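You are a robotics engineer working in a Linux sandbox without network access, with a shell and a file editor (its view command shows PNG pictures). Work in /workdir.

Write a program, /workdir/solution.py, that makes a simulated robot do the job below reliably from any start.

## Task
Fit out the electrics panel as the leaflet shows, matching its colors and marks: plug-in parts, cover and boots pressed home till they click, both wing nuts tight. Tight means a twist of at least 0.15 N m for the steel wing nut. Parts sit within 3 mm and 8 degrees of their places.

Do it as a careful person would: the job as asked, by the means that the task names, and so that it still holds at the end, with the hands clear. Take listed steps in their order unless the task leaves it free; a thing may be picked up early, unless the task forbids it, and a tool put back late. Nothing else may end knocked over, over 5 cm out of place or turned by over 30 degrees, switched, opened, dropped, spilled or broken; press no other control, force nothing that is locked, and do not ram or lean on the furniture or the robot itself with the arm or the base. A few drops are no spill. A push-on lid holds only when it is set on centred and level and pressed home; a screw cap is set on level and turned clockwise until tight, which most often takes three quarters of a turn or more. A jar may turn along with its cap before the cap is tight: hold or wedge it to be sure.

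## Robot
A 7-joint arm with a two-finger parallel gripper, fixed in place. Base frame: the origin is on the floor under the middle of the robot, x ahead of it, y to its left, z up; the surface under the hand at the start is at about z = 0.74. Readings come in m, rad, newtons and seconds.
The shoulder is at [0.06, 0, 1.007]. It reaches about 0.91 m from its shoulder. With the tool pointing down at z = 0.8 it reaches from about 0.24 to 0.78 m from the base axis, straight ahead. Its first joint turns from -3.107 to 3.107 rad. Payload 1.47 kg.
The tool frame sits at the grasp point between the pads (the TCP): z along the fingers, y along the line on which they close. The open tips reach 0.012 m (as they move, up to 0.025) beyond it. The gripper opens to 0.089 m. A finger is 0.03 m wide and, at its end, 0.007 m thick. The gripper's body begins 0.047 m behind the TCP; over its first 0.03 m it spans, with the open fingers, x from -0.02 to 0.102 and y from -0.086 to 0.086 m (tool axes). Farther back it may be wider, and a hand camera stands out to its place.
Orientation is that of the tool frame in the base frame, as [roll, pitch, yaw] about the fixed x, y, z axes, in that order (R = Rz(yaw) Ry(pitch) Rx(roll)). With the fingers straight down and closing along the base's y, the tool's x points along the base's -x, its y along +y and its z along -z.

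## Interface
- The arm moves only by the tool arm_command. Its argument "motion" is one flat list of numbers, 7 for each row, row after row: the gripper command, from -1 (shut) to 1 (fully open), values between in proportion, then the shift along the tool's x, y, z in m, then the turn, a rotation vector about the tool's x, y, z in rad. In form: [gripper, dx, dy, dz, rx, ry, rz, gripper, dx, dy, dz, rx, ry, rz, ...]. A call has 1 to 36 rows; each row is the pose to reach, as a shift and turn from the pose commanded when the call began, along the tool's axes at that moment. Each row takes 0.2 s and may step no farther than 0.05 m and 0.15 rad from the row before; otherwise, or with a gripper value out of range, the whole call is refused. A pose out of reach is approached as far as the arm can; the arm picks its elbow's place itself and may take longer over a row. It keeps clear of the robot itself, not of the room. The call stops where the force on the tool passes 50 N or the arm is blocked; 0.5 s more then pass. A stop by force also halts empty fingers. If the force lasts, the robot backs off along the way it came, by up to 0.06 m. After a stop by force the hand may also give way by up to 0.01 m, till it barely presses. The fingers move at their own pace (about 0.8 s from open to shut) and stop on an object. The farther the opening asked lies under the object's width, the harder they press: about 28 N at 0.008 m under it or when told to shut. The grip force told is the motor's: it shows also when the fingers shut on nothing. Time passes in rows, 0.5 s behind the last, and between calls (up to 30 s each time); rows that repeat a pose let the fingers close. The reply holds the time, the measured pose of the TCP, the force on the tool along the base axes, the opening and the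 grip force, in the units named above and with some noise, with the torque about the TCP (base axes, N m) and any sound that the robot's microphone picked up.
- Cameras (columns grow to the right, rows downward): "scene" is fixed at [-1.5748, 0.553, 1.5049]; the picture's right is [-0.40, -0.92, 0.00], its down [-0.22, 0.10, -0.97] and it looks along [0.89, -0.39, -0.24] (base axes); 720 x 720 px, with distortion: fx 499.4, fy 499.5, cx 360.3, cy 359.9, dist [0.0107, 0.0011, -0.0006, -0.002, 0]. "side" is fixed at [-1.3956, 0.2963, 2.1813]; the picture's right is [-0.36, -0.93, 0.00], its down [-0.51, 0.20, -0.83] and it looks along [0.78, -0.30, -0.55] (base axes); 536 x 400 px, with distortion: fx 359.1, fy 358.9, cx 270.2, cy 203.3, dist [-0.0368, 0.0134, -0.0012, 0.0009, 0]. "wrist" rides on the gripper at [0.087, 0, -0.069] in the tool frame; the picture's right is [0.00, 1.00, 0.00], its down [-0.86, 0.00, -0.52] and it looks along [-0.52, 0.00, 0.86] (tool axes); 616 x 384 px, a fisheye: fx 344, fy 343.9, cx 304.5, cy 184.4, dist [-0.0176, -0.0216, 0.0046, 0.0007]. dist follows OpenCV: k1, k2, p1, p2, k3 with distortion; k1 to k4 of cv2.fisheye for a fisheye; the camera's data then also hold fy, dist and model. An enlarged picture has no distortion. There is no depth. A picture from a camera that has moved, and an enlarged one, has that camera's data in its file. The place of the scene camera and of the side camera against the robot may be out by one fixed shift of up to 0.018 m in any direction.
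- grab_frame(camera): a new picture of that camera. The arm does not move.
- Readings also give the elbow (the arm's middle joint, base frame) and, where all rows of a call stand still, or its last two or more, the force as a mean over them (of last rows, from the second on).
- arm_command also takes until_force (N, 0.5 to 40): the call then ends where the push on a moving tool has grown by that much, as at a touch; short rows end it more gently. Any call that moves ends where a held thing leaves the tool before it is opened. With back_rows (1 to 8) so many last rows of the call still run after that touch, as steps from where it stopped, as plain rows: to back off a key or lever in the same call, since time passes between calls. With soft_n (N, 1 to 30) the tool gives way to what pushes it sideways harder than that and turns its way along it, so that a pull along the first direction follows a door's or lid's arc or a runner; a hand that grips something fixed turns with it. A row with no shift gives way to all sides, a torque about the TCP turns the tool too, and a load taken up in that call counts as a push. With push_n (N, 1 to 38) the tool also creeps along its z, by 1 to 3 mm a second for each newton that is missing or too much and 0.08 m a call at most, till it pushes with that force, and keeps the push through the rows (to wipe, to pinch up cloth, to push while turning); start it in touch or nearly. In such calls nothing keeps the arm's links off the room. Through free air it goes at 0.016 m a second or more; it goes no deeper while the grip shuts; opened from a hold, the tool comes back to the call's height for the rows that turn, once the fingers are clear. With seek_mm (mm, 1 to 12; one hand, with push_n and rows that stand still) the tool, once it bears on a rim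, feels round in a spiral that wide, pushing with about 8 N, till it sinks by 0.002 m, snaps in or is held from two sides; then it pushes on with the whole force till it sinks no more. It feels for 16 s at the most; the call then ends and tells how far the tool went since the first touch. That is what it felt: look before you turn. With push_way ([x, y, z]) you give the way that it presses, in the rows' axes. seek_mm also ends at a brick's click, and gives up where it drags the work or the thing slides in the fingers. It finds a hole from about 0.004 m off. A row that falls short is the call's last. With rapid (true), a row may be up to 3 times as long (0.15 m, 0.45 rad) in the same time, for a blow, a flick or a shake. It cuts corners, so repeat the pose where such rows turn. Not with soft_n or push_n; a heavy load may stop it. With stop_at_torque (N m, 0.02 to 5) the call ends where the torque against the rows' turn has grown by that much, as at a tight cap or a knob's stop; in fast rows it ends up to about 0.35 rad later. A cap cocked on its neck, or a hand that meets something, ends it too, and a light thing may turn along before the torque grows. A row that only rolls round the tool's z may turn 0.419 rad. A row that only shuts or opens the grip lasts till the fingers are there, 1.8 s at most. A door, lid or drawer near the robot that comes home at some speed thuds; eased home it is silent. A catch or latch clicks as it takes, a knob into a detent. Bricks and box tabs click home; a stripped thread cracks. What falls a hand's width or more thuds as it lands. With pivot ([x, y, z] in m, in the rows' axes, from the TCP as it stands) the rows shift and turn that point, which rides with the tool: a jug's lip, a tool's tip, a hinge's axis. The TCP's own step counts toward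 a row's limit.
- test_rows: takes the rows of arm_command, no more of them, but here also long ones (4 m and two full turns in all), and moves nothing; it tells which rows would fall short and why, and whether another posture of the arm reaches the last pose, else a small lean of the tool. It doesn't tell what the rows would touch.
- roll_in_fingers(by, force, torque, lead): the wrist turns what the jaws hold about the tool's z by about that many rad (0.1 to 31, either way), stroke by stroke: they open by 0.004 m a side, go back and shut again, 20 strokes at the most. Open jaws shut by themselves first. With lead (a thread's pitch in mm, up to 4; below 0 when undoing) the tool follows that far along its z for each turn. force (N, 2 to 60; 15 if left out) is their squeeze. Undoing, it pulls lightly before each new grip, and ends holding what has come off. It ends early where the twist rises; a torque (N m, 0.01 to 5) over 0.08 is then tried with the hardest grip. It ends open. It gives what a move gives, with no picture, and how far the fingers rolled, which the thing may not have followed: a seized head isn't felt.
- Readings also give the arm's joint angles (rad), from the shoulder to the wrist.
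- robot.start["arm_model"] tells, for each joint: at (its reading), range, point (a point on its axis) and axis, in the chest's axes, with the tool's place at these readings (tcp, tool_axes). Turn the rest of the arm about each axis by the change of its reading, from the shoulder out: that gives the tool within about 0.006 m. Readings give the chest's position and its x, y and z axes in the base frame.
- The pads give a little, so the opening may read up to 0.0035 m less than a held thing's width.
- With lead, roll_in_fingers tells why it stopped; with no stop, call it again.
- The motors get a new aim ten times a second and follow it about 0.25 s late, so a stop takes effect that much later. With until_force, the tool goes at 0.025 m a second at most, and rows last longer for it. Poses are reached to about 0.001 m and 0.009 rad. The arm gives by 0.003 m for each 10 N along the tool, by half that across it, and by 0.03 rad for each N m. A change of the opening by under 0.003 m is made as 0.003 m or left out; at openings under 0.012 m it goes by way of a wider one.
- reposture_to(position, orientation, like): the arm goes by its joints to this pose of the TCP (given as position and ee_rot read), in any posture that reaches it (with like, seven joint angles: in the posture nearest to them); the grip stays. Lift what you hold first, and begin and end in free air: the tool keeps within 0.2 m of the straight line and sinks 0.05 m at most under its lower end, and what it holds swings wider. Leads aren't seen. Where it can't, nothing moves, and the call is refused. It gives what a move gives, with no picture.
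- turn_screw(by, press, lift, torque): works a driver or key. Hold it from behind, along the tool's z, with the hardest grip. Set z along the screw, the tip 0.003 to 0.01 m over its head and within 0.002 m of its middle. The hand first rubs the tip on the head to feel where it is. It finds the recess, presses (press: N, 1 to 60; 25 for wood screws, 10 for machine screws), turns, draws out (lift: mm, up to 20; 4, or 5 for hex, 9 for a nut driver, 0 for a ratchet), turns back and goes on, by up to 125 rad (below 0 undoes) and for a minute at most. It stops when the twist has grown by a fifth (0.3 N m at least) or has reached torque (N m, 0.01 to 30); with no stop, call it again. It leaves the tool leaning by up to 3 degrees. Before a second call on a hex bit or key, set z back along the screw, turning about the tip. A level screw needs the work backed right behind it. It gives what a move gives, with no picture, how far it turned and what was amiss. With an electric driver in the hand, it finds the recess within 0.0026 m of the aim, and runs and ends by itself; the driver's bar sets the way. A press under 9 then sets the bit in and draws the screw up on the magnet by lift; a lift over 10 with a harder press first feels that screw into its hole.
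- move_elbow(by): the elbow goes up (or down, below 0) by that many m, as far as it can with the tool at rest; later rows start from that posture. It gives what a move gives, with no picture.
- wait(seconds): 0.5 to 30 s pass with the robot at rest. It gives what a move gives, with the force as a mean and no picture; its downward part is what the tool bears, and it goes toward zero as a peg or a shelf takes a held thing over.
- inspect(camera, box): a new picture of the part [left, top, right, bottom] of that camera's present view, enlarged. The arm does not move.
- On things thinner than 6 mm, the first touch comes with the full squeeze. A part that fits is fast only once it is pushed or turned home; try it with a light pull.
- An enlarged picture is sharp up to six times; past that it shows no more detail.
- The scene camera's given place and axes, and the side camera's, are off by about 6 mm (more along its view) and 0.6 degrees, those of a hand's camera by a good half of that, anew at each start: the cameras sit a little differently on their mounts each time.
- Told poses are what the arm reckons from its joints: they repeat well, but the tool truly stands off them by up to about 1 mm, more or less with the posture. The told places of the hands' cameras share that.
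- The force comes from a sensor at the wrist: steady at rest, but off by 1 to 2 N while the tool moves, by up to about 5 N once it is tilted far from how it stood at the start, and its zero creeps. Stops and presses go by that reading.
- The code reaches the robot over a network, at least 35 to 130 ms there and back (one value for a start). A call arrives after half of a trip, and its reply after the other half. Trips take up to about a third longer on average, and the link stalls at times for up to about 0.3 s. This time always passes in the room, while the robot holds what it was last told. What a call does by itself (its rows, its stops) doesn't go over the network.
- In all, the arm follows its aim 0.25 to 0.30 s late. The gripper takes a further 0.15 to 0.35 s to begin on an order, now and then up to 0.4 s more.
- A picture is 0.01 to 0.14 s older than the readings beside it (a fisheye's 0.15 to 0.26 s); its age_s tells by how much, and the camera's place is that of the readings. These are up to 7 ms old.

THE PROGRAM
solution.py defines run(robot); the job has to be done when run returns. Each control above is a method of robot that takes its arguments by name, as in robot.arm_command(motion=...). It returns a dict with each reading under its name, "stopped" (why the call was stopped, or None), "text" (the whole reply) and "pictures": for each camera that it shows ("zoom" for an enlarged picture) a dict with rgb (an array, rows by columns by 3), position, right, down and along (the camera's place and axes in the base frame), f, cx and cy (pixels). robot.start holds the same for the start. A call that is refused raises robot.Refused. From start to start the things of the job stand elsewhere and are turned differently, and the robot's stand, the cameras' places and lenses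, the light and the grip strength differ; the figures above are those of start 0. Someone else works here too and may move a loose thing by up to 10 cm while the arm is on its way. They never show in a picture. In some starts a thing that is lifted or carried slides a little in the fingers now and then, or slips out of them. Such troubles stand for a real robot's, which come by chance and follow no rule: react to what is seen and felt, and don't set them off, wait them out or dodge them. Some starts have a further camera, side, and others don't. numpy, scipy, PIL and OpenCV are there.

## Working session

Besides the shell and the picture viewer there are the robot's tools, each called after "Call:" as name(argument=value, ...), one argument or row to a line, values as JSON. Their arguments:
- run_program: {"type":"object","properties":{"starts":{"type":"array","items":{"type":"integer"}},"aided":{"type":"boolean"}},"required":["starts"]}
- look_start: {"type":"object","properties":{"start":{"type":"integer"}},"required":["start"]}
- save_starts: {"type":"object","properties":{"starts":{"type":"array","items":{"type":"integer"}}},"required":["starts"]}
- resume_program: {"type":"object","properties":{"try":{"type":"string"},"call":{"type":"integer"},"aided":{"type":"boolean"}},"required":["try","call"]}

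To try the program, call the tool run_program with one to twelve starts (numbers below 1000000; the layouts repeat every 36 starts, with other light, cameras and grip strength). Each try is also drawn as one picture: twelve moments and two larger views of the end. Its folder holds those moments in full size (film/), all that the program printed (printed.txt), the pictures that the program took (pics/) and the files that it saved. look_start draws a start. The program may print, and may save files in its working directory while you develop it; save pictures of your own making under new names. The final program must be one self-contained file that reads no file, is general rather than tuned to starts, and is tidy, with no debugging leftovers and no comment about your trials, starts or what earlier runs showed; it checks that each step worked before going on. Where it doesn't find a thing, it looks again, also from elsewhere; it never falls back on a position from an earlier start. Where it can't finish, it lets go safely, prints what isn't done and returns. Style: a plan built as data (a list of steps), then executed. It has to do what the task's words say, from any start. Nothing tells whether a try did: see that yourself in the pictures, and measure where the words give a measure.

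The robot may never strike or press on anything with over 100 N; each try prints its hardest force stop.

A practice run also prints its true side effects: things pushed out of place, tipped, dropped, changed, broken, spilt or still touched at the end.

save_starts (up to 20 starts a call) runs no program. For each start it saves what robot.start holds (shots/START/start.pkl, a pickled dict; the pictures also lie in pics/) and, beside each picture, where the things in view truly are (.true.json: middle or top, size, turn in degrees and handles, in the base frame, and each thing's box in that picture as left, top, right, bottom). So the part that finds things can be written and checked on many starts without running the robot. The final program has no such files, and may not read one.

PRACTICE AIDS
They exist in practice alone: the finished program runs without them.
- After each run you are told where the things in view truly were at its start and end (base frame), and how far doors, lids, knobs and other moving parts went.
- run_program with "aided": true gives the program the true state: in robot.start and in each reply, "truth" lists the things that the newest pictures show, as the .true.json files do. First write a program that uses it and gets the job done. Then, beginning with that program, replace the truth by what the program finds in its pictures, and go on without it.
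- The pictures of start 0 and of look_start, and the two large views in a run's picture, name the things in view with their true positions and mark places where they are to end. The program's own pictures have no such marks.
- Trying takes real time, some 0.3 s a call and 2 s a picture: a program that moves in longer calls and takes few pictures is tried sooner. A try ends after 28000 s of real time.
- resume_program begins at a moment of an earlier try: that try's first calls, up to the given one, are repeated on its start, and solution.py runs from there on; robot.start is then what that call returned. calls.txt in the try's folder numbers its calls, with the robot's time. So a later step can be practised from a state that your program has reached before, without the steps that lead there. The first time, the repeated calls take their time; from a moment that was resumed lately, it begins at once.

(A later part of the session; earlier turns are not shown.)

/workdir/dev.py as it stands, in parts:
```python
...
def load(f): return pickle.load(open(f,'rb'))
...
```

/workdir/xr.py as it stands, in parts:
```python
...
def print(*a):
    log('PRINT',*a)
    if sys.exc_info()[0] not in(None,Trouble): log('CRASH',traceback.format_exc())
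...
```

View /workdir/m.png

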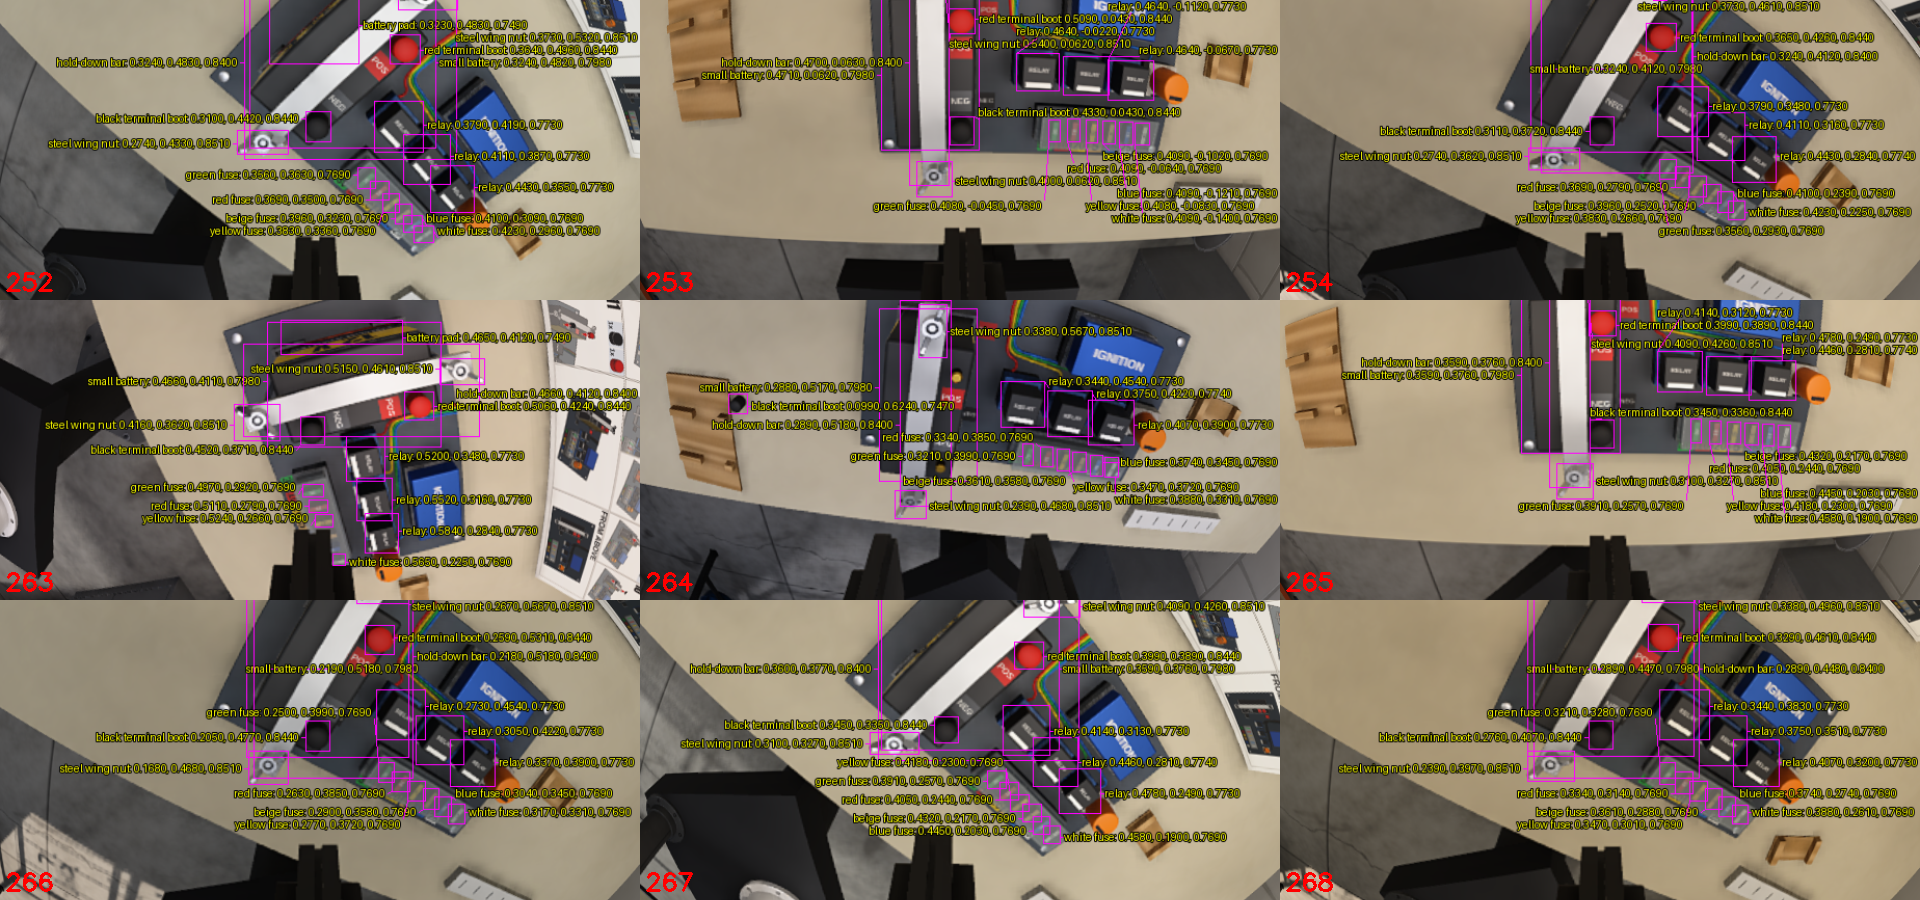

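```bash
cd /workdir; cat > tl.py <<'EOF'
# tl.py RUNDIR bx by yaw [from to]: timeline of own pictures (camera place and aim in the panel frame)
import sys,glob,json,numpy as np,os
bx,by,yaw=map(float,sys.argv[2:5]); c,n=np.cos(np.radians(yaw)),np.sin(np.radians(yaw))
R=np.array([[c,-n,0],[n,c,0],[0,0,1]]); o=np.array([bx,by,0.74])-R@[0,0.095,0]
lo,hi=(int(sys.argv[5]),int(sys.argv[6])) if len(sys.argv)>5 else (0,9999)
out=[]
for f in sorted(glob.glob(sys.argv[1]+'/pics/*_zoom.json'),key=lambda f:int(os.path.basename(f).split('_')[0])):
    k=int(os.path.basename(f).split('_')[0])
    if not lo<=k<=hi: continue
    j=json.load(open(f)); p=np.array(j['position']); d=np.array(j['along'])+(308-j['cx'])/j['f']*np.array(j['right'])+(308-j['cy'])/j['f']*np.array(j['down'])
    q=p+d*(0.755-p[2])/d[2]; a=R.T@(q-o)*1000
    out.append('%d:(%d,%d)h%d'%(k,a[0],a[1],(p[2]-0.74)*1000))
print(' '.join(out))
EOF
python3 tl.py runs/057_start267 0.359 0.376 45; grep -h -B6 -A3 'passed its limit' runs/050_start121/log.txt | cut -c1-200 | head -40; grep -h 'REFUSED' runs/05[0-5]*/log.txt | cut -c1-80 | sort | cut -c1-60 | uniq -c | sort -rn | head -5
```

```text
5:(-74,-123)h560 9:(-1,18)h314 12:(14,6)h394 16:(16,11)h326 20:(0,-5)h314 25:(-110,-320)h299 28:(-83,-320)h299 32:(151,-439)h504 35:(-98,-447)h521 39:(-99,-222)h521 42:(151,-215)h522 46:(149,10)h522 49:(-100,6)h520 53:(-107,235)h520 56:(143,236)h521 60:(136,459)h520 63:(-116,459)h520 68:(32,-2)h190 71:(19,1)h189 83:(32,35)h189 87:(20,41)h189 92:(30,39)h136 102:(104,308)h108 111:(102,292)h182 114:(106,309)h182 119:(36,-369)h265 122:(22,-364)h237 127:(35,-378)h131 137:(85,-71)h130 138:(73,-72)h130 162:(111,-331)h236 166:(113,-345)h212 171:(107,-348)h132 179:(45,-106)h157 180:(39,-94)h157 189:(67,-30)h257 192:(31,-51)h257 197:(44,-39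)h211 209:(6,66)h108 210:(9,53)h108 234:(141,-2)h238 237:(148,-12)h213 242:(140,-19)h132 252:(44,-106)h157 253:(38,-95)h157 262:(68,-30)h256 265:(31,-50)h256 270:(45,-39)h211 282:(6,20)h110 283:(9,7)h110 305:(112,-163)h209 308:(106,-151)h210 314:(112,-163)h101 325:(-16,-66)h171 326:(-19,-63)h171 354:(-11,-485)h234 357:(-23,-476)h210 361:(-27,-483)h139 368:(92,-91)h163 369:(84,-92)h163 377:(39,-34)h256 380:(40,-77)h257 384:(13,-8)h149 394:(-19,-113)h173 395:(-23,-111)h173 421:(-132,-290)h290 424:(-147,-266)h290 427:(-201,-119)h184 430:(-200,-135)h185 434:(-198,-118)h129 442:(-48,-104)h134 443:(-47,-108)h134 450:(-57,-110)h208 453:(-70,-98)h208 456:(-50,-103)h117 468:(-158,-293)h160 469:(-161,-292)h160 476:(-144,-294)h198 479:(-156,-296)h198 483:(-148,-292)h146 492:(-79,0)h138 493:(-81,3)h138 512:(-130,-290)h288 515:(-146,-265)h289 518:(102,293)h183 521:(106,309)h182 527:(102,291)h129 536:(-49,-104)h135 537:(-46,-107)h135 544:(-57,-110)h209 547:(-69,-99)h208 550:(-50,-103)h117 562:(-157,-294)h160 563:(-160,-293)h160 570:(-143,-294)h197 573:(-155,-296)h197 577:(-148,-292)h147 587:(-79,-20)h139 588:(-80,-15)h139 604:(-130,-291)h288 607:(-146,-266)h288 610:(134,-215)h181 613:(131,-198)h181 617:(135,-217)h129 627:(-49,-104)h135 628:(-47,-108)h135 635:(-57,-110)h208 638:(-70,-98)h208 641:(-50,-104)h116 652:(-157,-293)h161 653:(-160,-292)h161 661:(-143,-294)h198 664:(-155,-296)h197 668:(-148,-292)h146 677:(-79,-39)h138 678:(-80,-34)h138 697:(-130,-291)h288 700:(-146,-266)h288 703:(-90,-161)h184 706:(-75,-157)h184 710:(-89,-159)h129 719:(-50,-106)h135 720:(-46,-108)h135 727:(-57,-110)h208 731:(-70,-98)h208 734:(-49,-103)h117 745:(-157,-293)h159 746:(-160,-292)h159 753:(-142,-294)h197 756:(-155,-297)h197 760:(-149,-292)h147 770:(-79,-58)h138 771:(-80,-53)h138 786:(-129,-291)h288 789:(-145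,-266)h288 792:(-137,2)h183 795:(-137,18)h184 800:(-152,10)h164 812:(-139,-342)h93 813:(-135,-342)h93 820:(-143,-355)h197 823:(-155,-356)h197 827:(-150,-352)h146 836:(-79,-77)h138 837:(-79,-72)h138 853:(-131,-291)h288 856:(-147,-266)h288 859:(-222,-216)h182 863:(-207,-225)h182 867:(-198,-214)h129 876:(-86,-114)h135 877:(-90,-111)h135 884:(-57,-111)h208 887:(-70,-98)h208 890:(-49,-102)h117 901:(-158,-293)h160 902:(-161,-292)h160 910:(-144,-293)h197 913:(-156,-296)h197 917:(-149,-292)h146 926:(-79,-96)h138 927:(-79,-91)h138 945:(-51,-347)h256 948:(-65,-334)h255 952:(-52,-346)h134 962:(-78,-77)h146 963:(-75,-74)h146 982:(0,456)h292 985:(-7,442)h261 989:(8,434)h124 998:(-4,109)h106 999:(-3,108)h106 1007:(9,105)h251 1010:(-10,105)h251 1013:(-23,260)h309 1016:(-16,240)h309 1021:(58,270)h125 1030:(-109,129)h121 1031:(-75,117)h121 1045:(-16,106)h318 1048:(-7,79)h320 1051:(7,391)h319 1055:(-8,380)h284 1059:(9,365)h145 1068:(-51,126)h215 1069:(-76,118)h215 1076:(-39,108)h367 1079:(-4,57)h367 1082:(-161,260)h191 1085:(-166,274)h191 1089:(-160,253)h82 1100:(-17,-12)h189 1101:(-23,-16)h189 1110:(-29,-15)h244 1113:(-17,-56)h244 1117:(-34,-21)h191 1126:(136,39)h227 1127:(132,35)h227 1179:(-167,184)h192 1182:(-169,199)h191 1192:(-168,185)h191 1195:(-170,200)h192 1205:(-167,184)h191 1208:(-170,199)h191 1217:(-168,184)h191 1220:(-170,199)h192 1229:(-168,184)h191 1232:(-170,199)h191 1241:(-168,185)h191 1244:(-169,199)h191 1253:(-168,184)h191 1256:(-170,199)h191 1259:(-172,184)h100 1268:(-18,-49)h180 1269:(-23,-52)h180 1279:(-28,-60)h243 1282:(-19,-101)h244 1286:(-33,-65)h190 1295:(-4,38)h225 1296:(-8,33)h225 1446:(-161,58)h183 1449:(-175,57)h183 1453:(-170,44)h135 1462:(53,168)h216 1463:(59,166)h216 1483:(130,222)h184 1486:(118,215)h184 1490:(134,206)h136 1499:(-121,94)h216 1500:(-124,101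)h216
   #1380 t1921 arm2  p[ 38.7  66.6 131.8] F[-3.4 -4.3 17.2] M[0.06 0.3  0.08] g16.1  
   #1381 t1922 arm2  p[ 38.7  66.6 131.6] F[-3.3 -4.9 19.4] M[0.13 0.3  0.07] g16.1  
   #1382 t1923 arm2  p[ 38.5  66.5 130.9] F[-2.9 -4.6 22.2] M[0.14 0.32 0.07] g16.1  
   #1383 t1924 arm2  p[ 38.5  66.5 130.5] F[-2.4 -4.4 24.6] M[0.16 0.39 0.08] g16.4  
   #1384 t1925 arm2  p[ 38.6  66.6 130.4] F[-2.5 -3.9 26.8] M[0.14 0.37 0.08] g16.4  
   #1385 t1926 arm2  p[ 38.8  66.8 129.9] F[-3.5 -5.3 29.7] M[0.15 0.45 0.09] g16.4  
   #1386 t1927 arm2  p[ 37.1  65.7 121.7] F[ 0.1 -0.6  0.5] M[0.09 0.06 0.04] g15.7 stopped in row 2: the force on the tool passed its limit at 82 N (the readings are from after the stop) 
   #1388 t1929 arm1  p[ 38.   66.  121.3] F[-0.5 -1.3  3. ] M[0.07 0.15 0.05] g15.7  
   #1389 t1930 arm2  p[ 38.1  65.8 121.3] F[ 0.4 -0.7  2.6] M[0.09 0.1  0.04] g22.7  
   #1390 t1931 arm3  p[ 37.7  66.6 155.8] F[ 0.3 -0.6 -0.3] M[0.09 0.07 0.02] g22.7  
    244    REFUSED reposture_to it found no way there; nothing moved
```

```bash
cd /workdir; for f in runs/05[0-5]*/log.txt; do grep -h -B2 'passed its limit' $f | grep -E 'passed its limit' | sed "s|^|$(echo $f | cut -c6-17) |" | sed -E 's/ +/ /g' | cut -c1-170; done; cat src/55_planner.py | sed -n 1,175p
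```

```text
050_start121 #1386 t1927 arm2 p[ 37.1 65.7 121.7] F[ 0.1 -0.6 0.5] M[0.09 0.06 0.04] g15.7 stopped in row 2: the force on the tool passed its limit at 82 N (the readings 
050_start125 #274 t402 arm2 p[ -7.3 -33.8 74.4] F[-0.3 -0.3 1.6] M[-0.05 0.03 -0.01] g0.0 stopped in row 2: the force on the tool passed its limit at 51 N (the readings a
050_start125 #1398 t2087 arm2 p[ 39.4 64.2 128.5] F[-0.2 -1.6 2.1] M[0.01 0.14 0.01] g16.0 stopped in row 2: the force on the tool passed its limit at 62 N (the readings 
050_start134 #305 t475 arm2 p[ -6.3 -33.8 75. ] F[-0.1 -0.1 0.6] M[-0.05 0.01 0. ] g0.0 stopped in row 2: the force on the tool passed its limit at 50 N (the readings are
050_start136 #253 t386 arm2 p[-6.5 10.7 74.3] F[0.4 0. 0.3] M[ 0. 0.04 -0.02] g0.0 stopped in row 2: the force on the tool passed its limit at 50 N (the readings are from
050_start138 #295 t470 arm2 p[ -6.7 -34.8 75.2] F[-0.4 0.6 0.3] M[-0.1 -0.08 -0.01] g0.0 stopped in row 2: the force on the tool passed its limit at 50 N (the readings ar
051_start145 #238 t321 arm2 p[ -6.5 -33.3 74.8] F[ 0.7 -0.6 0.2] M[ 0.1 0.09 -0.01] g0.0 stopped in row 2: the force on the tool passed its limit at 50 N (the readings ar
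051_start147 #187 t252 arm2 p[ -6.9 -33.2 75.6] F[0.3 0.3 0.4] M[-0.03 0.02 -0.01] g0.0 stopped in row 2: the force on the tool passed its limit at 50 N (the readings are
051_start148 #316 t455 arm2 p[ -6.7 -79.3 74.1] F[0.2 0.7 0.4] M[-0.09 0.01 0. ] g0.0 stopped in row 2: the force on the tool passed its limit at 50 N (the readings are f
051_start148 #1219 t1726 arm6 {'until_force': 8} p[-73.5 95.8 143.2] F[-2.1 0.4 -0.3] M[-0.03 0.23 0. ] g3.3 stopped in row 5: the force on the tool passed its limit at 5
051_start172 #384 t602 arm2 p[ -6.6 -35. 75. ] F[ 0. -0.7 0.1] M[0.11 0. 0.01] g0.0 stopped in row 2: the force on the tool passed its limit at 50 N (the readings are fro
051_start172 #1351 t2080 arm5 {'until_force': 15} p[-145. 166.8 26.6] F[ 0.6 -1.7 -1.2] M[0.24 0.09 0.01] g0.0 stopped in row 5: the force on the tool passed its limit at
052_start158 #259 t390 arm2 p[ -6. -33.8 74.8] F[-0.5 -0.5 2.1] M[-0.11 0.01 0. ] g0.0 stopped in row 2: the force on the tool passed its limit at 50 N (the readings are 
052_start163 #671 t960 arm2 p[-66.6 -30.4 61.6] F[-1.1 0.1 0.3] M[ 0. -0.14 0. ] g0.0 stopped in row 2: the force on the tool passed its limit at 50 N (the readings are f
053_start183 #1068 t1839 arm2 p[-35.2 74.5 129.7] F[ 1.4 -0.9 1. ] M[0.08 0.25 0. ] g0.0 stopped in row 2: the force on the tool passed its limit at 50 N (the readings ar
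054_start188 #231 t336 arm2 p[ -6.4 -34.2 74.5] F[-1.2 -0.1 1.7] M[-0.12 -0.03 0.01] g0.0 stopped in row 2: the force on the tool passed its limit at 50 N (the readings a
054_start213 #996 t1353 arm6 {'until_force': 8} p[ 68.1 95.9 144.5] F[-1.1 0.2 1.1] M[ 0.08 -0.02 0.01] g2.7 stopped in row 5: the force on the tool passed its limit at 5
054_start213 #1105 t1623 arm2 p[-153.1 401.7 32.5] F[-1.1 -0.3 8.9] M[ 0.03 -0.02 0. ] g24.2 stopped in row 2: the force on the tool passed its limit at 50 N (the reading
054_start215 #140 t214 arm2 p[-5.5 10.6 74.9] F[0.2 0.1 0.2] M[-0.02 0.02 0.01] g0.0 stopped in row 2: the force on the tool passed its limit at 50 N (the readings are fr
054_start219 #180 t249 arm2 p[ -6.4 -33.4 74.9] F[-0.8 -1.5 2.9] M[0. 0.05 0. ] g0.0 stopped in row 2: the force on the tool passed its limit at 50 N (the readings are fr


# ---------------------------------------------------------------- choosing grips

PLAY, RELEASE, HOVER, GRAZE = 4.5, 3.5, 35.0, 1.1
FINGERINGS = [(0, 0), *itertools.product((42, 62, 88), (1, -1))]


@functools.lru_cache(maxsize=64)
def jaw_boxes(width, play):
    """The room that the hand takes while it shuts on a part or lets go of it."""
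    return joined([hand_boxes(width), hand_boxes(width + 2 * play)])


def way_up(T):
    """The way up that keeps within the plane of the pads."""
    return unit(Z - T[2, 1] * T[:3, 1])


class Spot:
    """A pose of a part, and how well the hand gets at it there with each grip."""

    def __init__(self, chain, kind, pose, obstacles, play, anchor):
        self.chain, self.pose, self.obstacles, self.play, self.anchor = chain, pose, obstacles, play, anchor
        self.grips, costs, axes = kind.grips
        upward = pose[2, :3] @ axes
        lean, roll = np.arccos(np.clip(-upward[:, 2], -1, 1)) / DEG, np.arcsin(np.clip(abs(upward[:, 1]), 0, 1)) / DEG
        sight = np.arcsin(upward @ unit((87, 0, -90))) / DEG
        self.effort = costs / 2 + (lean / 55) ** 2 + (roll / 18) ** 2 + (np.maximum(30 - sight, 0) / 22) ** 2
        self.effort[(lean > 76) | (roll > 28) | (sight < 8)] = np.inf
        self.tightness = functools.lru_cache(maxsize=None)(self._tightness)
        self.reaches = functools.lru_cache(maxsize=None)(self._reaches)

    def _tightness(self, index):
        grip = self.grips[index]
        T = self.pose @ grip.base
        room = clearance(moved(jaw_boxes(grip.width, self.play), T), self.obstacles, grip.shifts[0] @ T[:3, :3].T)
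        return np.where(room > 0.4, 1 / (np.abs(room) + 0.5) - 0.22, np.inf)

    def _reaches(self, index, offset):
        T = self.pose @ self.grips[index].base @ shift(self.grips[index].shifts[0][offset])
        return self.chain.reaches(T, shift(1.3 * HOVER * way_up(T)) @ T)


Move = collections.namedtuple('Move', 'cost hold width spot')
Drag = collections.namedtuple('Drag', 'hand gap way')
NO_MOVE = Move(np.inf, None, None, None)


def link(start, ends, bound=np.inf):
    """The best hold that serves both where a part lies and at one of the spots where it is wanted."""
    best = NO_MOVE._replace(cost=bound)
    efforts = np.array([start.effort + end.effort for end in ends])
    for which, index in zip(*np.unravel_index(np.argsort(efforts, axis=None), efforts.shape)):
        if efforts[which, index] >= best.cost:
            break
        grip, end = start.grips[index], ends[which]
        shifts, poorness = grip.shifts
        if not len(shifts) or np.isinf(end.tightness(index)).all():
            continue
        costs = efforts[which, index] + poorness + start.tightness(index) + end.tightness(index)
        offset = costs.argmin()
        if costs[offset] < best.cost and start.reaches(index, offset) and end.reaches(index, offset):
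            best = Move(costs[offset], grip.base @ shift(shifts[offset]), grip.width, end)
    return best if best.spot else NO_MOVE


class Planner:
    """Finds the next move of a part toward its place, by way of halts where one grip won't do."""

    def __init__(self, bench):
        self.bench, self.chance, self.whim = bench, np.random.default_rng(0), 0.0

    def spots(self, thing, poses, play=PLAY, anchor=None):
        """Spots at these poses; the fingertips may graze what is below them, and a whim makes retries differ."""
        obstacles = moved(self.bench.obstacles(thing), shift(-GRAZE * Z))
        spots = [Spot(self.bench.arm.chain, thing.kind, T, obstacles, play, anchor) for T in poses]
        for spot in spots:
            spot.effort += self.whim * self.chance.random(len(spot.effort))
        return spots

    def seats(self, thing, pose, anchor):
        """The spots at which a part is let go in its seat; some parts need their firm grip there."""
        kind = thing.kind
        spots = self.spots(thing, kind.twins(pose)[:8], RELEASE, anchor)
        for spot in spots if kind.firm else ():
            spot.effort[[grip.width != kind.firm or grip.turn != 0 for grip in spot.grips]] = np.inf
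        return spots

    def vacant(self, thing, T, *without):
        """Whether nothing is in the way of a part at this pose."""
        boxes = moved(thing.shape.cases, raised(T, 1.2))
        return all(clearance(boxes, moved(other.shape.cases, other.pose), horizon=9)[0] > (-0.6 if other.fixed else 8)
                   for other in self.bench.known(thing, *without))

    def laid(self, thing, places, anchor=None, rests=None):
        """Spots at which a part lies steadily at these places."""
        kind = thing.kind
        poses = [place @ T for place in places for rest in rests or kind.rests[:kind.steady] for T in kind.twins(rest)[:2]]
        return self.spots(thing, [T for T in poses if self.vacant(thing, T)], anchor=anchor)

    def tops(self, names, turns=12):
        """Places on top of fitted parts."""
        return [other.pose @ shift(other.shape.hull[:, 2].max() * Z) @ spin(2 * np.pi * k / turns * Z)
                for other in self.bench.known() if other.fixed and other.name in names for k in range(turns)]

    def corners(self):
        """Places where a fuse lies across a corner, so that the fingers can reach below it."""
        blocks = [(self.bench.panel.pose @ shift(-62, -59.5, DECK), 27.7, 117)]
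        blocks += [(place, 49, 77) for place in self.tops(['ignition unit'], 1)]
        return [T @ shift(x, y, 0) @ spin(heading(np.sign([-y, x])) * Z) @ shift(0, 9.4, 0)
                for T, length, width in blocks for x, y in rectangle(0, 0, length, width)]

    def clearings(self, thing, count=3):
        """Places on the table with the most room round them."""
        bench = self.bench
        points = [carry(bench.panel.pose, (x, y, 0)) for x in range(-140, 141, 20) for y in range(-420, 421, 20)]
        points = np.array([(x, y, bench.table()) for x, y, _ in points if 350 < np.hypot(x, y) < 660])
        probe = (np.array([[0, 0, 50.0]]), np.eye(3)[None], np.array([[1, 1, 48.0]]))
        room, places = clearance(probe, bench.clutter(thing), points, horizon=200.0), []
        for _ in range(count):
            point = points[room.argmax()]
            places += [shift(point) @ spin(k * 30 * DEG * Z) for k in range(12)]
            room[np.linalg.norm(points - point, axis=1) < 120] = 0
        return places

    def perches(self, thing):
        """Raised spots at which a small part can be taken with a leaning hand."""
        if thing.name.endswith('fuse'):
            places = self.corners()
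        else:
            places = self.tops(['relay', 'ignition unit'] if thing.name == 'wing nut' else ['ignition unit'])
        return self.laid(thing, places if thing.shape.radius < 35 else [], self.bench.panel)

    def floors(self, thing):
        return self.laid(thing, self.clearings(thing))

    def brinks(self, thing):
        """Spots at which a toppled cover is let go so far tilted that it falls toward upright."""
        angle, spots = 35 if thing.pose[2, 2] > -0.5 else 110, []
        for height, tilt in itertools.product(range(6, 60, 10), rolled(angle, -angle)):
            poses = [raised(place, height) @ resting(thing.shape, tilt) for place in self.clearings(thing, 2)]
            for spot in self.spots(thing, [T for T in poses if self.vacant(thing, T)]):
                spot.effort[:] = height / 12
                spots.append(spot)
        return spots

    def stands(self, thing):
        """Spots at which a part stands upright, ready for its firm grip."""
        if thing.name == 'wing nut':
            return self.laid(thing, self.tops(['relay', 'ignition unit']), self.bench.panel, UPRIGHT)[::2]
        rack = self.bench.named('rack')
        poses = [T for k in range(6) for T in thing.kind.twins(rack.pose @ shift(0, 30 * (k - 2.5), RACK_TOP))]
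        return self.spots(thing, [T for T in poses if self.vacant(thing, T, rack)], anchor=rack)

    def toward(self, thing, start, goals):
        """The move to one of the goals, or to a halt from which the next move gets there."""
        best = link(start, goals)
        cost = best.cost
        for halts in (self.perches, self.floors) if cost > 4.5 else ():
            rough = [((start.effort + halt.effort).min() + min((halt.effort + goal.effort).min() for goal in goals), halt)
                     for halt in halts(thing)]
            for least, halt in sorted(rough, key=lambda item: item[0]):
                if least + 2 >= cost:
                    break
                first = link(start, [halt], cost - 2)
                total = 2 + first.cost + (link(halt, goals, cost - 2 - first.cost).cost if first.spot else 0)
                if total < cost:
                    best, cost = first, total
            if best.spot:
                break
        return best

    def next_move(self, thing, goals):
        start, = self.spots(thing, [thing.pose])
```

```bash
cd /workdir; cat t79.py; sed -n 1,30p dev.py | cut -c1-220; grep -h REFUSED runs/054*/log.txt | cut -c1-200 | sed 's/REFUSED reposture_to it found no way there; nothing moved//' | head -50; grep -l 'refused a move' runs/05*/log.txt
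```

```text
from dev import *
j=state('runs/054_start213/state1139.pkl'); b=j.bench; P=b.panel.pose
nut=[t for t in b.things if t.name=='wing nut' and not t.fixed][0]
for xy,r in (((-141,403.8),(90,15.5,-49)),((-141,403.8),(90,8,-49)),((-155,-16),(90,15,5)),((-155,-16),(90,0,5)),((140,200),(90,-18,100)),((140,200),(90,5,100))):
    T=shift(*xy,7); T[:3,:3]=Rotation.from_euler('xyz',np.array(r)*DEG).as_matrix(); nut.pose=P@T; nut.pose[2,3]=b.table()+6.5
    t=time.time(); m=j.planner.next_move(nut,j.planner.seats(nut,j.seat(PLAN[17]),b.panel))
    print(r,type(m).__name__,*((round(m.cost,1),m.width,show(inverse(P)@m.spot.pose),'tip %.1f'%(carry(nut.pose@m.hold,hand_shape(round(m.width)).hull)[:,2].min()-b.table())) if isinstance(m,Move) else ()),'%.1fs'%(time.time()-t))
import glob,pickle,sys,time
for _f in sorted(glob.glob('/workdir/src/[0-9]*.py')): exec(compile(open(_f).read(),_f,'exec'))
np.set_printoptions(precision=2,suppress=True,linewidth=160)
def load(f): return pickle.load(open(f,'rb'))
def overlay(v,items,others=(),gain=1):
    im=np.ascontiguousarray((255*(v.rgb/255)**(1/gain)).astype(np.uint8)[:,:,::-1])
    for shape,T in items:
        p,px,n,o=v.edges(shape,T,others)
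        for q,k in zip(px,o): cv2.circle(im,tuple(np.round(q*8).astype(int)),9,(255,0,255) if k else (0,255,0),-1,cv2.LINE_AA,3)
    return im
def sheet(ims,cols,out='/workdir/m.png',sc=1,rot=False):
    ims=[cv2.resize(i[::-1,::-1] if rot else i,None,fx=sc,fy=sc,interpolation=cv2.INTER_AREA) for i in ims]
    H=max(i.shape[0] for i in ims); W=max(i.shape[1] for i in ims)
    M=np.zeros((-(-len(ims)//cols)*H,cols*W,3),np.uint8)
    for k,i in enumerate(ims): M[k//cols*H:k//cols*H+i.shape[0],k%cols*W:k%cols*W+i.shape[1]]=i
    cv2.imwrite(out,M)
def show(T): return 'p=%s r=%s'%(T[:3,3].round(2),(Rotation.from_matrix(T[:3,:3]).as_euler('xyz')/DEG).round(2))
def refine_dims(build,D,free,groups,reaches=(3,2,1,0.6,0.4,0.3,0.3),slack=(1,1,1,.5,.5,.5),others=()):
    """groups: list of [views,T]; returns dims"""
    D=dict(D); nd=len(free); ng=len(groups)
    drift=np.zeros(nd+6*ng)
    prior=np.diag(np.r_[[1/2.**2]*nd,np.tile(1/(np.array(slack)*[1,1,1,DEG,DEG,DEG])**2,ng)])
    for reach in reaches:
        S=build(**D); Sp=[build(**{**D,k:D[k]+1e-4}) for k in free]; B=[]
        for g,(views,T) in enumerate(groups):
            mid=carry(T,S.middle)
            for v in views:
                p,r,o,w=match_edges(v,S,T,reach,others)
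                if not len(p): continue
                J=np.zeros((len(p),nd+6*ng))
    [ 0.59  0.3  -0.04  2.3   2.13  0.88 -2.65] [ 0.69  0.31 -0.01  1.95  0.43  0.96  1.2 ]
    [0.8  0.14 0.02 2.13 0.01 1.22 0.05] [ 0.19  0.8   0.05  1.49  0.91  1.7  -2.42]
    [ 0.57  0.08 -0.02  2.44  0.63  0.52  1.59] [-0.2   0.94  0.07  1.33  0.6   1.92 -2.61]
    [ 0.58  0.08 -0.02  2.44  0.64  0.52  1.58] [-0.2   0.94  0.07  1.33  0.59  1.92 -2.62]
    [ 0.58  0.08 -0.02  2.44  0.63  0.52  1.59] [-0.23  1.04  0.07  1.15  0.58  2.01 -2.58]
    [ 0.57  0.08 -0.02  2.45  0.64  0.52  1.58] [-0.23  1.04  0.07  1.15  0.58  2.   -2.58]
    [ 0.56  0.08 -0.    2.45  0.63  0.52  1.59] [-0.2   0.94  0.07  1.33  0.6   1.92 -2.61]
    [ 0.58  0.08 -0.02  2.44  0.63  0.52  1.58] [-0.21  0.94  0.07  1.33  0.6   1.92 -2.61]
    [-0.55  0.5  -0.02  2.13  1.55  1.19 -2.6 ] [-0.08  0.56  0.    1.65  0.24  1.21  0.59]
    [0.42 0.12 0.02 2.38 0.6  0.57 1.52] [-0.24  1.13  0.07  0.99  0.59  2.08 -2.55]
    [ 0.45  0.12 -0.    2.38  0.61  0.57  1.51] [-0.24  1.13  0.07  0.98  0.58  2.08 -2.55]
    [0.43 0.12 0.01 2.38 0.6  0.57 1.51] [-0.24  1.13  0.07  0.98  0.58  2.08 -2.55]
    [0.44 0.12 0.   2.38 0.61 0.57 1.51] [-0.24  1.14  0.07  0.98  0.58  2.08 -2.55]
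    [ 0.6   0.56 -0.03  1.54  0.32  1.36  1.31] [ 0.42  1.1   0.08  0.94  0.73  2.05 -2.39]
    [-1.45  0.18  0.11  2.5   0.81  1.33 -2.75] [-0.32  0.14  0.    2.33  0.62  0.95  0.82]
    [-0.34  0.67 -0.02  1.37  0.26  1.36  0.71] [-0.65  0.54 -0.04  1.92  0.84  1.7  -2.63]
    [-0.17  0.07 -0.16  2.31  0.55  0.7   1.35] [-0.78  0.85  0.07  1.37  0.56  1.99 -2.62]
    [-0.43 -0.1  -0.16  2.66  0.61  0.6   1.26] [-1.21  1.1   0.06  1.11  0.39  2.07 -2.76]
    [-0.47 -0.1  -0.13  2.65  0.61  0.61  1.25] [-1.21  1.1   0.06  1.12  0.39  2.07 -2.76]
    [-0.44 -0.1  -0.15  2.66  0.61  0.61  1.24] [-1.21  1.1   0.06  1.11  0.39  2.08 -2.76]
    [-0.44 -0.1  -0.15  2.65  0.6   0.61  1.26] [-1.21  1.11  0.06  1.1   0.39  2.08 -2.76]
    [-0.44 -0.1  -0.16  2.65  0.6   0.61  1.25] [-1.21  1.12  0.06  1.08  0.39  2.09 -2.76]
    [ 0.16  0.4  -0.01  2.24  1.76  1.07 -2.62] [0.46 0.3  0.   2.07 0.42 0.93 0.97]
    [0.08 0.19 0.   2.33 0.81 0.76 1.  ] [-0.29  0.93  0.06  1.33  0.43  1.82 -2.71]
    [0.15 0.16 0.01 2.34 0.57 0.67 1.26] [-0.33  1.26  0.06  0.82  0.49  2.17 -2.63]
    [ 0.69  0.64  0.03  1.42 -0.29  1.33 -0.76] [-0.1   0.23  0.28  2.42 -2.    1.01  2.63]
    [ 0.87 -0.5   0.03  2.7   0.45  0.9   1.52] [ 0.05  0.7   0.05  1.49  0.82  1.85 -2.42]
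    [ 0.17  0.82  0.13  1.47  0.9   1.66 -2.38] [ 0.68  0.16 -0.01  2.15  0.44  0.92  1.17]
    [ 0.47 -0.01 -0.07  2.54  0.63  0.57  1.44] [-0.31  1.    0.06  1.22  0.51  2.02 -2.66]
    [ 0.43 -0.01 -0.04  2.54  0.62  0.57  1.44] [-0.31  1.    0.06  1.22  0.51  2.02 -2.66]
    [ 0.43 -0.02 -0.03  2.54  0.62  0.56  1.44] [-0.31  1.    0.06  1.22  0.51  2.02 -2.66]
    [ 0.43 -0.01 -0.03  2.54  0.62  0.57  1.44] [-0.31  1.    0.06  1.22  0.51  2.02 -2.66]
    [ 0.36 -0.01  0.04  2.54  0.62  0.57  1.44] [-0.33  1.13  0.07  0.99  0.51  2.12 -2.62]
    [ 0.58 -0.27 -0.05  2.62  0.4   0.94  0.97] [ 0.26  0.62 -0.01  1.79  0.94  1.64 -2.53]
    [ 0.43  0.01 -0.03  2.54  0.66  0.54  1.41] [-0.31  1.06  0.06  1.19  0.5   1.99 -2.68]
    [ 0.49  0.01 -0.09  2.54  0.67  0.54  1.41] [-0.31  1.05  0.06  1.2   0.5   1.98 -2.68]
    [ 0.42 -0.02 -0.02  2.55  0.63  0.56  1.44] [-0.33  1.12  0.07  0.99  0.51  2.12 -2.62]
    [ 0.49  0.01 -0.09  2.54  0.66  0.55  1.4 ] [-0.31  1.05  0.06  1.2   0.5   1.98 -2.68]
    [ 0.48 -0.02 -0.07  2.54  0.63  0.56  1.45] [-0.31  1.01  0.07  1.21  0.51  2.03 -2.65]
    [ 0.44 -0.02 -0.04  2.54  0.63  0.56  1.44] [-0.31  1.    0.06  1.21  0.51  2.02 -2.66]
    [ 0.96 -0.69  0.18  2.91  0.75  0.58  2.  ] [ 0.39  0.36 -0.03  1.94  0.92  1.5  -2.4 ]
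    [-1.34  0.57 -0.03  2.02  1.52  1.2  -2.55] [-0.44  0.17 -0.    2.26  0.4   0.91  0.85]
    [-1.    0.88 -0.06  1.11  0.15  1.57  0.86] [-0.91  0.9   0.05  1.41  0.66  1.87 -2.6 ]
    [-0.57 -0.01 -0.14  2.54  0.59  0.66  1.17] [-1.22  1.21  0.06  0.9   0.39  2.17 -2.73]
    [-0.62 -0.03 -0.09  2.54  0.56  0.69  1.19] [-1.21  1.02  0.06  1.18  0.4   2.09 -2.75]
    [-0.56 -0.03 -0.16  2.54  0.56  0.69  1.2 ] [-1.22  1.16  0.06  0.92  0.4   2.21 -2.71]
    [ 0.16  0.78  0.14  1.56  1.23  1.27 -2.3 ] [0.38 0.71 0.   1.29 0.27 1.36 0.83]
runs/053_start171/log.txt
runs/053_start177/log.txt
```

```bash
cd /workdir; python3 tl.py runs/057_start264 0.288 0.517 45 1430 2900 | cut -c1-9000; sed -n 175,250p src/55_planner.py
```

```text
1556:(-59,200)h183 1559:(-66,206)h183 1563:(-61,198)h134 1572:(-59,201)h182 1575:(-66,206)h182 1578:(9,109)h443 1581:(3,142)h443 1584:(60,330)h220 1587:(66,333)h197 1590:(45,60)h213 1593:(35,42)h213 1599:(0,351)h184 1602:(6,353)h205 1605:(-52,187)h436 1608:(-64,220)h436 1611:(43,340)h220 1614:(47,339)h220 1617:(57,336)h220 1620:(62,339)h197 1623:(-31,59)h280 1626:(46,27)h280 1629:(147,-449)h521 1632:(-104,-452)h521 1635:(-102,-228)h520 1638:(148,-225)h520 1641:(147,0)h520 1644:(-102,-1)h520 1647:(-105,225)h519 1650:(146,224)h520 1653:(139,446)h501 1656:(-109,450)h518 1659:(-86,-32)h189 1662:(-85,-27)h189 1666:(22,133)h293 1669:(-38,59)h292 1672:(22,133)h292 1675:(-37,58)h293 1686:(61,361)h216 1689:(59,359)h216 1699:(39,366)h209 1702:(35,361)h186 1705:(51,366)h452 1708:(41,379)h453 1711:(56,359)h210 1714:(52,357)h218 1717:(42,358)h187 1720:(48,359)h208 1724:(79,438)h214 1727:(68,440)h148 1731:(146,-449)h520 1734:(-105,-453)h521 1737:(-102,-228)h520 1740:(147,-225)h521 1743:(147,0)h520 1746:(-103,-1)h520 1749:(-105,225)h519 1752:(145,224)h519 1755:(139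,446)h500 1758:(-109,449)h519 1761:(-86,-31)h189 1764:(-86,-27)h189 1767:(50,355)h185 1770:(55,355)h208 1773:(20,132)h292 1776:(-37,56)h292 1787:(39,442)h218 1790:(41,445)h218 1793:(47,456)h449 1794:(47,456)h449 1797:(32,366)h208 1800:(27,370)h185 1803:(100,353)h152 1806:(106,350)h218 1809:(103,433)h249 1812:(102,433)h248 1816:(147,-450)h520 1819:(-104,-453)h521 1822:(-103,-228)h521 1825:(147,-225)h520 1828:(147,0)h520 1831:(-102,0)h520 1834:(-105,225)h519 1837:(145,224)h519 1840:(140,446)h501 1843:(-109,449)h519 1846:(78,56)h286 1849:(20,13)h286 1852:(17,132)h291 1855:(-37,54)h292 1858:(38,361)h207 1861:(32,366)h185 1872:(89,445)h223 1875:(89,444)h224 1883:(98,448)h432 1886:(91,457)h432 1889:(89,356)h217 1892:(83,361)h152 1895:(37,457)h213 1898:(35,454)h213 1901:(-19,471)h145 1904:(-5,467)h210 1908:(147,-450)h521 1911:(-104,-453)h521 1914:(-102,-228)h520 1917:(148,-225)h520 1920:(147,0)h520 1923:(-102,-1)h520 1926:(-105,224)h520 1929:(145,223)h520 1932:(139,446)h501 1935:(-108,449)h519 1938:(23,132)h290 1941:(-37,60)h290 1944:(23,132)h291 1947:(-37,60)h291 1950:(-88,-30)h189 1953:(-88,-26)h188 1966:(75,461)h224 1969:(74,460)h224 1972:(84,464)h432 1975:(76,473)h433 1978:(3,390)h205 1981:(-4,393)h183 1984:(76,370)h217 1987:(70,375)h152 1990:(93,456)h213 1993:(92,455)h213 1997:(147,-449)h521 2000:(-104,-452)h521 2003:(-102,-228)h520 2006:(147,-225)h521 2009:(148,0)h521 2012:(-102,0)h520 2015:(-105,226)h519 2018:(145,224)h519 2021:(139,446)h501 2024:(-109,448)h519 2027:(111,364)h214 2030:(113,366)h214 2035:(-84,-33)h189 2038:(-84,-29)h188 2050:(164,352)h217 2053:(165,353)h217 2056:(176,353)h435 2059:(169,365)h435 2062:(74,373)h216 2065:(68,378)h151 2068:(108,368)h153 2071:(114,365)h218 2074:(146,-450)h520 2077:(-105,-452)h521 2080:(-102,-228)h521 2083:(148,-225)h521 2086:(148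,0)h520 2089:(-102,0)h520 2092:(-105,225)h520 2095:(145,224)h520 2098:(139,446)h501 2101:(-109,449)h519 2104:(103,370)h148 2107:(113,366)h214 2112:(-87,-31)h190 2115:(-86,-27)h189 2120:(76,371)h217 2123:(69,376)h152 2127:(69,377)h209 2130:(66,373)h209 2133:(81,377)h453 2136:(77,387)h453 2139:(1,387)h205 2142:(-6,391)h183 2146:(71,372)h187 2149:(75,370)h217 2152:(112,365)h220 2155:(113,366)h220 2159:(147,-449)h521 2162:(-104,-453)h521 2165:(-102,-228)h521 2168:(147,-225)h521 2171:(147,0)h520 2174:(-102,0)h520 2177:(-105,225)h520 2180:(145,224)h520 2183:(139,445)h502 2186:(-109,449)h519 2189:(-84,-33)h190 2192:(-84,-28)h188 2195:(23,131)h289 2198:(-33,60)h289 2201:(104,369)h149 2204:(113,366)h215 2213:(164,352)h217 2216:(165,353)h217 2219:(175,354)h435 2222:(168,366)h435 2225:(107,359)h150 2228:(112,363)h215 2231:(82,366)h151 2234:(86,368)h217 2237:(85,455)h214 2240:(85,454)h214 2244:(146,-449)h520 2248:(-104,-452)h521 2251:(-102,-229)h520 2254:(148,-225)h520 2257:(148,0)h520 2260:(-102,0)h520 2263:(-104,225)h519 2266:(145,224)h520 2269:(139,446)h501 2272:(-108,449)h519 2275:(-86,-31)h189 2278:(-86,-27)h189 2281:(103,369)h149 2284:(113,365)h214 2287:(23,132)h290 2290:(-37,60)h290 2300:(64,458)h214 2303:(64,456)h214 2306:(73,460)h432 2309:(66,469)h432 2312:(-13,377)h181 2315:(-7,381)h203 2318:(3,467)h211 2321:(2,465)h212 2324:(63,369)h217 2327:(57,373)h185 2331:(147,-449)h520 2334:(-104,-453)h520 2337:(-102,-229)h520 2340:(148,-225)h521 2344:(147,0)h520 2347:(-101,0)h520 2350:(-105,225)h520 2353:(146,223)h520 2356:(140,445)h501 2359:(-109,449)h518 2362:(-8,386)h205 2365:(-14,391)h183 2368:(27,8)h292 2371:(-37,76)h292 2374:(22,133)h292 2377:(-38,60)h292 2387:(-12,452)h214 2390:(-14,449)h214 2393:(0,455)h450 2396:(-6,463)h450 2399:(-10,372)h205 2402:(-16,377)h182 2405:(59,363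)h217 2408:(61,366)h217 2411:(47,450)h249 2414:(45,448)h248 2418:(147,-449)h520 2421:(-104,-454)h520 2424:(-102,-227)h520 2427:(148,-225)h521 2430:(147,0)h520 2433:(-102,0)h520 2436:(-104,225)h519 2439:(144,225)h519 2442:(140,445)h501 2445:(-109,449)h519 2449:(85,76)h290 2452:(18,10)h290 2455:(-86,-31)h189 2458:(-86,-27)h189 2461:(-86,-71)h189 2464:(-85,-67)h189 2475:(3,446)h213 2478:(0,443)h213 2481:(15,449)h449 2484:(9,458)h450 2487:(3,354)h205 2490:(-2,359)h183 2493:(71,346)h229 2496:(73,350)h197 2499:(-28,446)h205 2502:(-32,441)h214 2506:(147,-450)h520 2509:(-105,-453)h521 2512:(-101,-228)h520 2515:(147,-225)h520 2518:(147,0)h520 2521:(-102,-1)h520 2524:(-105,225)h520 2527:(146,223)h520 2530:(139,446)h501 2533:(-109,449)h519 2536:(28,7)h291 2539:(-37,74)h291 2542:(21,132)h291 2545:(-37,59)h291 2548:(-86,-31)h189 2551:(-86,-27)h189 2558:(-29,449)h146 2564:(-29,448)h201 2567:(-31,442)h210 2570:(-29,451)h144 2576:(-29,448)h200 2579:(-32,441)h208 2583:(-34,435)h177 2586:(-26,444)h199 2589:(-17,447)h449 2592:(-29,458)h449 2595:(5,355)h205 2598:(0,360)h182 2601:(5,354)h204 2604:(0,360)h182 2607:(13,440)h213 2610:(11,437)h214 2614:(146,-449)h520 2617:(-104,-452)h521 2620:(-102,-228)h520 2623:(148,-225)h520 2626:(148,0)h520 2629:(-102,-1)h519 2632:(-105,226)h520 2635:(146,224)h520 2638:(140,446)h502 2641:(-109,448)h519 2644:(-87,-31)h189 2647:(-86,-27)h189 2650:(20,131)h288 2653:(-33,55)h288 2656:(19,130)h288 2659:(-34,56)h289 2662:(9,431)h101 2666:(14,439)h214 2669:(12,436)h214 2672:(14,440)h161 2685:(-137,423)h183 2688:(-136,414)h183 2691:(-125,416)h449 2694:(-145,432)h450 2697:(-70,328)h183 2700:(-79,332)h182 2703:(-146,338)h183 2706:(-154,340)h182 2709:(-141,337)h183 2712:(-150,339)h183 2716:(146,-449)h520 2719:(-104,-453)h521 2722:(-102,-228)h520 2725:(147,-225)h521 2728:(147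,0)h520 2731:(-102,0)h520 2734:(-106,225)h520 2737:(146,223)h519 2740:(139,445)h501 2743:(-109,449)h519 2746:(-86,-31)h189 2749:(-86,-27)h189 2754:(-142,337)h183 2757:(-150,340)h183 2770:(-86,-10)h189 2773:(-86,-6)h189 2776:(-81,-25)h443 2779:(-82,7)h443 2782:(-84,-33)h189 2785:(-84,-29)h189 2788:(-83,-76)h189 2791:(-83,-72)h189 2794:(-86,-24)h189 2797:(-86,-20)h189 2800:(148,-449)h521 2804:(-104,-452)h520 2807:(-102,-227)h520 2810:(147,-224)h520 2813:(148,0)h520 2816:(-103,0)h520 2819:(-106,225)h520 2822:(145,223)h520 2825:(139,446)h502 2828:(-109,449)h520 2831:(20,131)h289 2834:(-33,56)h289 2837:(-145,337)h182 2840:(-153,340)h182 2843:(22,131)h289 2846:(-33,57)h288
        start, = self.spots(thing, [thing.pose])
        move = link(start, goals) if thing.kind.firm else self.toward(thing, start, goals)
        if thing.kind.firm and not move.spot:
            onward = [(link(stand, goals).cost, stand) for stand in self.stands(thing)]
            for cost, stand in onward:
                stand.effort += cost - min(cost for cost, _ in onward) if cost < np.inf else cost
            move = self.toward(thing, start, [stand for _, stand in onward]) if onward else move
        return move if move.spot else self.aside(thing)

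    def aside(self, thing):
        """The move to a clearing or, where the jaws can't take a part safely, a drag to where they can."""
        start, = self.spots(thing, [thing.pose])
        halts = self.brinks(thing) if thing.name == 'cover' and thing.pose[2, 2] < 0.5 else self.floors(thing)
        move = link(start, halts, 7.0)
        move = move if move.spot else next(self.drags(thing), None) or link(start, halts)
        if move is NO_MOVE:
            thing.enough = SURE
            raise Trouble(f'there is no way to grip the {thing.name}')
        return move

    def ways(self, thing, obstacles):
        """Ways to slide a part into the open: short and free ones first, with a little chance so that retries differ."""
        bench, ways = self.bench, []
        foot, ahead = carry(thing.pose, thing.shape.hull)[:, 2].min(), heading(bench.panel.pose[:3, 0])
        centres, axes, halves = moved(thing.shape.cases, thing.pose)
        core = (centres, axes, np.maximum(halves - 3, 0.1))
        for length, angle in itertools.product((20, 35, 50, 70, 95, 125), range(0, 360, 15)):
            way = length * level(ahead + angle * DEG)
            room = clearance(core, obstacles, np.linspace(0 * way, way, length // 4))
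            end = np.r_[(thing.middle() + way)[:2], bench.floor(thing, thing.middle() + way)]
            if room.min() > min(-2.2, room[0] - 1) and end[2] < foot + 3:
                spot, = self.spots(thing, [frame(level(heading(thing.pose[:3, 0])), Z, end) @ thing.kind.rests[0]], PLAY + 2)
                toppling = abs(unit(way) @ thing.pose[:3, 1]) * bool(thing.kind.firm)
                ways.append((30 * min(room.min(), 1) + 40 * toppling - 10 * (foot - end[2]) - length
                             - 30 * link(spot, [spot], 6.0).cost + 25 * self.chance.random(), way))
        return [way for merit, way in ranked(ways) if merit > -np.inf]

    def drags(self, thing):
        """Ways to move a part with a fingertip: from behind it if there is room, or else from on top."""
        obstacles, hull = self.bench.obstacles(thing), carry(thing.pose, thing.shape.hull)
        body, top = moved(thing.shape.cases, thing.pose), hull[hull[:, 2] > hull[:, 2].max() - 1].mean(0)
        floors = [floor for floor in self.bench.table() + np.array([1.5, 7.5]) if hull[:, 2].min() - 3 < floor < top[2] - 2]
        ways = self.ways(thing, obstacles)
        for way, floor in itertools.product(ways, floors):
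            for T, gap in self.fingerings(np.r_[thing.middle()[:2], floor], way):
                steps = np.outer(np.arange(thing.shape.radius + 24), -unit(way))
                gaps = clearance(moved(hand_boxes(gap), T), body, steps)
                if gaps.min() < -1.5 and gaps[-1] > 2.5:
                    back = steps[np.flatnonzero(gaps <= 2.5)[-1] + 1]
                    yield from self.sweeps(shift(back) @ T, gap, way + 3 * unit(way), obstacles, 0)
        for way in ways:
            for T, gap in self.fingerings(top - unit(way) * np.ptp(hull @ unit(way)) / 8, way):
                yield from self.sweeps(T, gap, way, obstacles, 5)

    def fingerings(self, point, way):
        """Poses of the hand with one fingertip, or both shut, at a point; broadside to a way first."""
        ahead = heading(self.bench.panel.pose[:3, 0])
        faces = [start + turn * DEG for start in (heading(way), ahead) for turn in (90, -90, 0, 180)] + [heading(point)]
        for lean, face, (gap, finger) in itertools.product((0, 20, 35, 50), faces, FINGERINGS):
            yield hand_pose(point, face, lean * DEG) @ shift(14 * bool(lean), finger * (gap / 2 + 3), -fingertip(gap)), gap

    def sweeps(self, T, gap, way, obstacles, dip):
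        """The drag that begins at or just beside a pose of the hand, if there is room for it."""
        path = np.linspace(0 * way, way, 2 + int(np.linalg.norm(way) / 6))
        offsets = np.outer((0, 1.5, -1.5, 3, -3, 4.5, -4.5), T[:3, 1])
        room = clearance(moved(hand_boxes(gap), T), obstacles, (offsets[:, None] + path).reshape(-1, 3), 1.4)
        room = room.reshape(len(offsets), -1).min(1).round(1)
        T = shift(offsets[room.argmax()]) @ T
        if room.max() > 0.7 and self.bench.arm.chain.reaches(T, raised(T, HOVER), shift(way) @ T):
            yield Drag(raised(T, -dip), gap, way)
```

```bash
cd /workdir; cat > pk.py <<'EOF'
import sys,cv2,numpy as np
d=sys.argv[1]; ims=[]
for k in sys.argv[2:]:
    im=cv2.imread('%s/pics/%03d_zoom.png'%(d,int(k))); im=cv2.resize(im[::-1,::-1],(260,260),interpolation=cv2.INTER_AREA); cv2.putText(im,k,(3,20),0,0.7,(0,255,255),2); ims.append(im)
while len(ims)%6: ims.append(ims[0]*0)
cv2.imwrite('/workdir/m.png',np.vstack([np.hstack(ims[k:k+6]) for k in range(0,len(ims),6)]))
EOF
python3 pk.py runs/057_start264 1556 1578 1584 1587 1599 1605 1611 1617 1650 1653 1659 1666 1686 1699 1705 1724 1787 1797 1858 1872 2558 2564 2576 2666 2672 2685 2691 2703 2754 2837
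```

```text
(no output)
```

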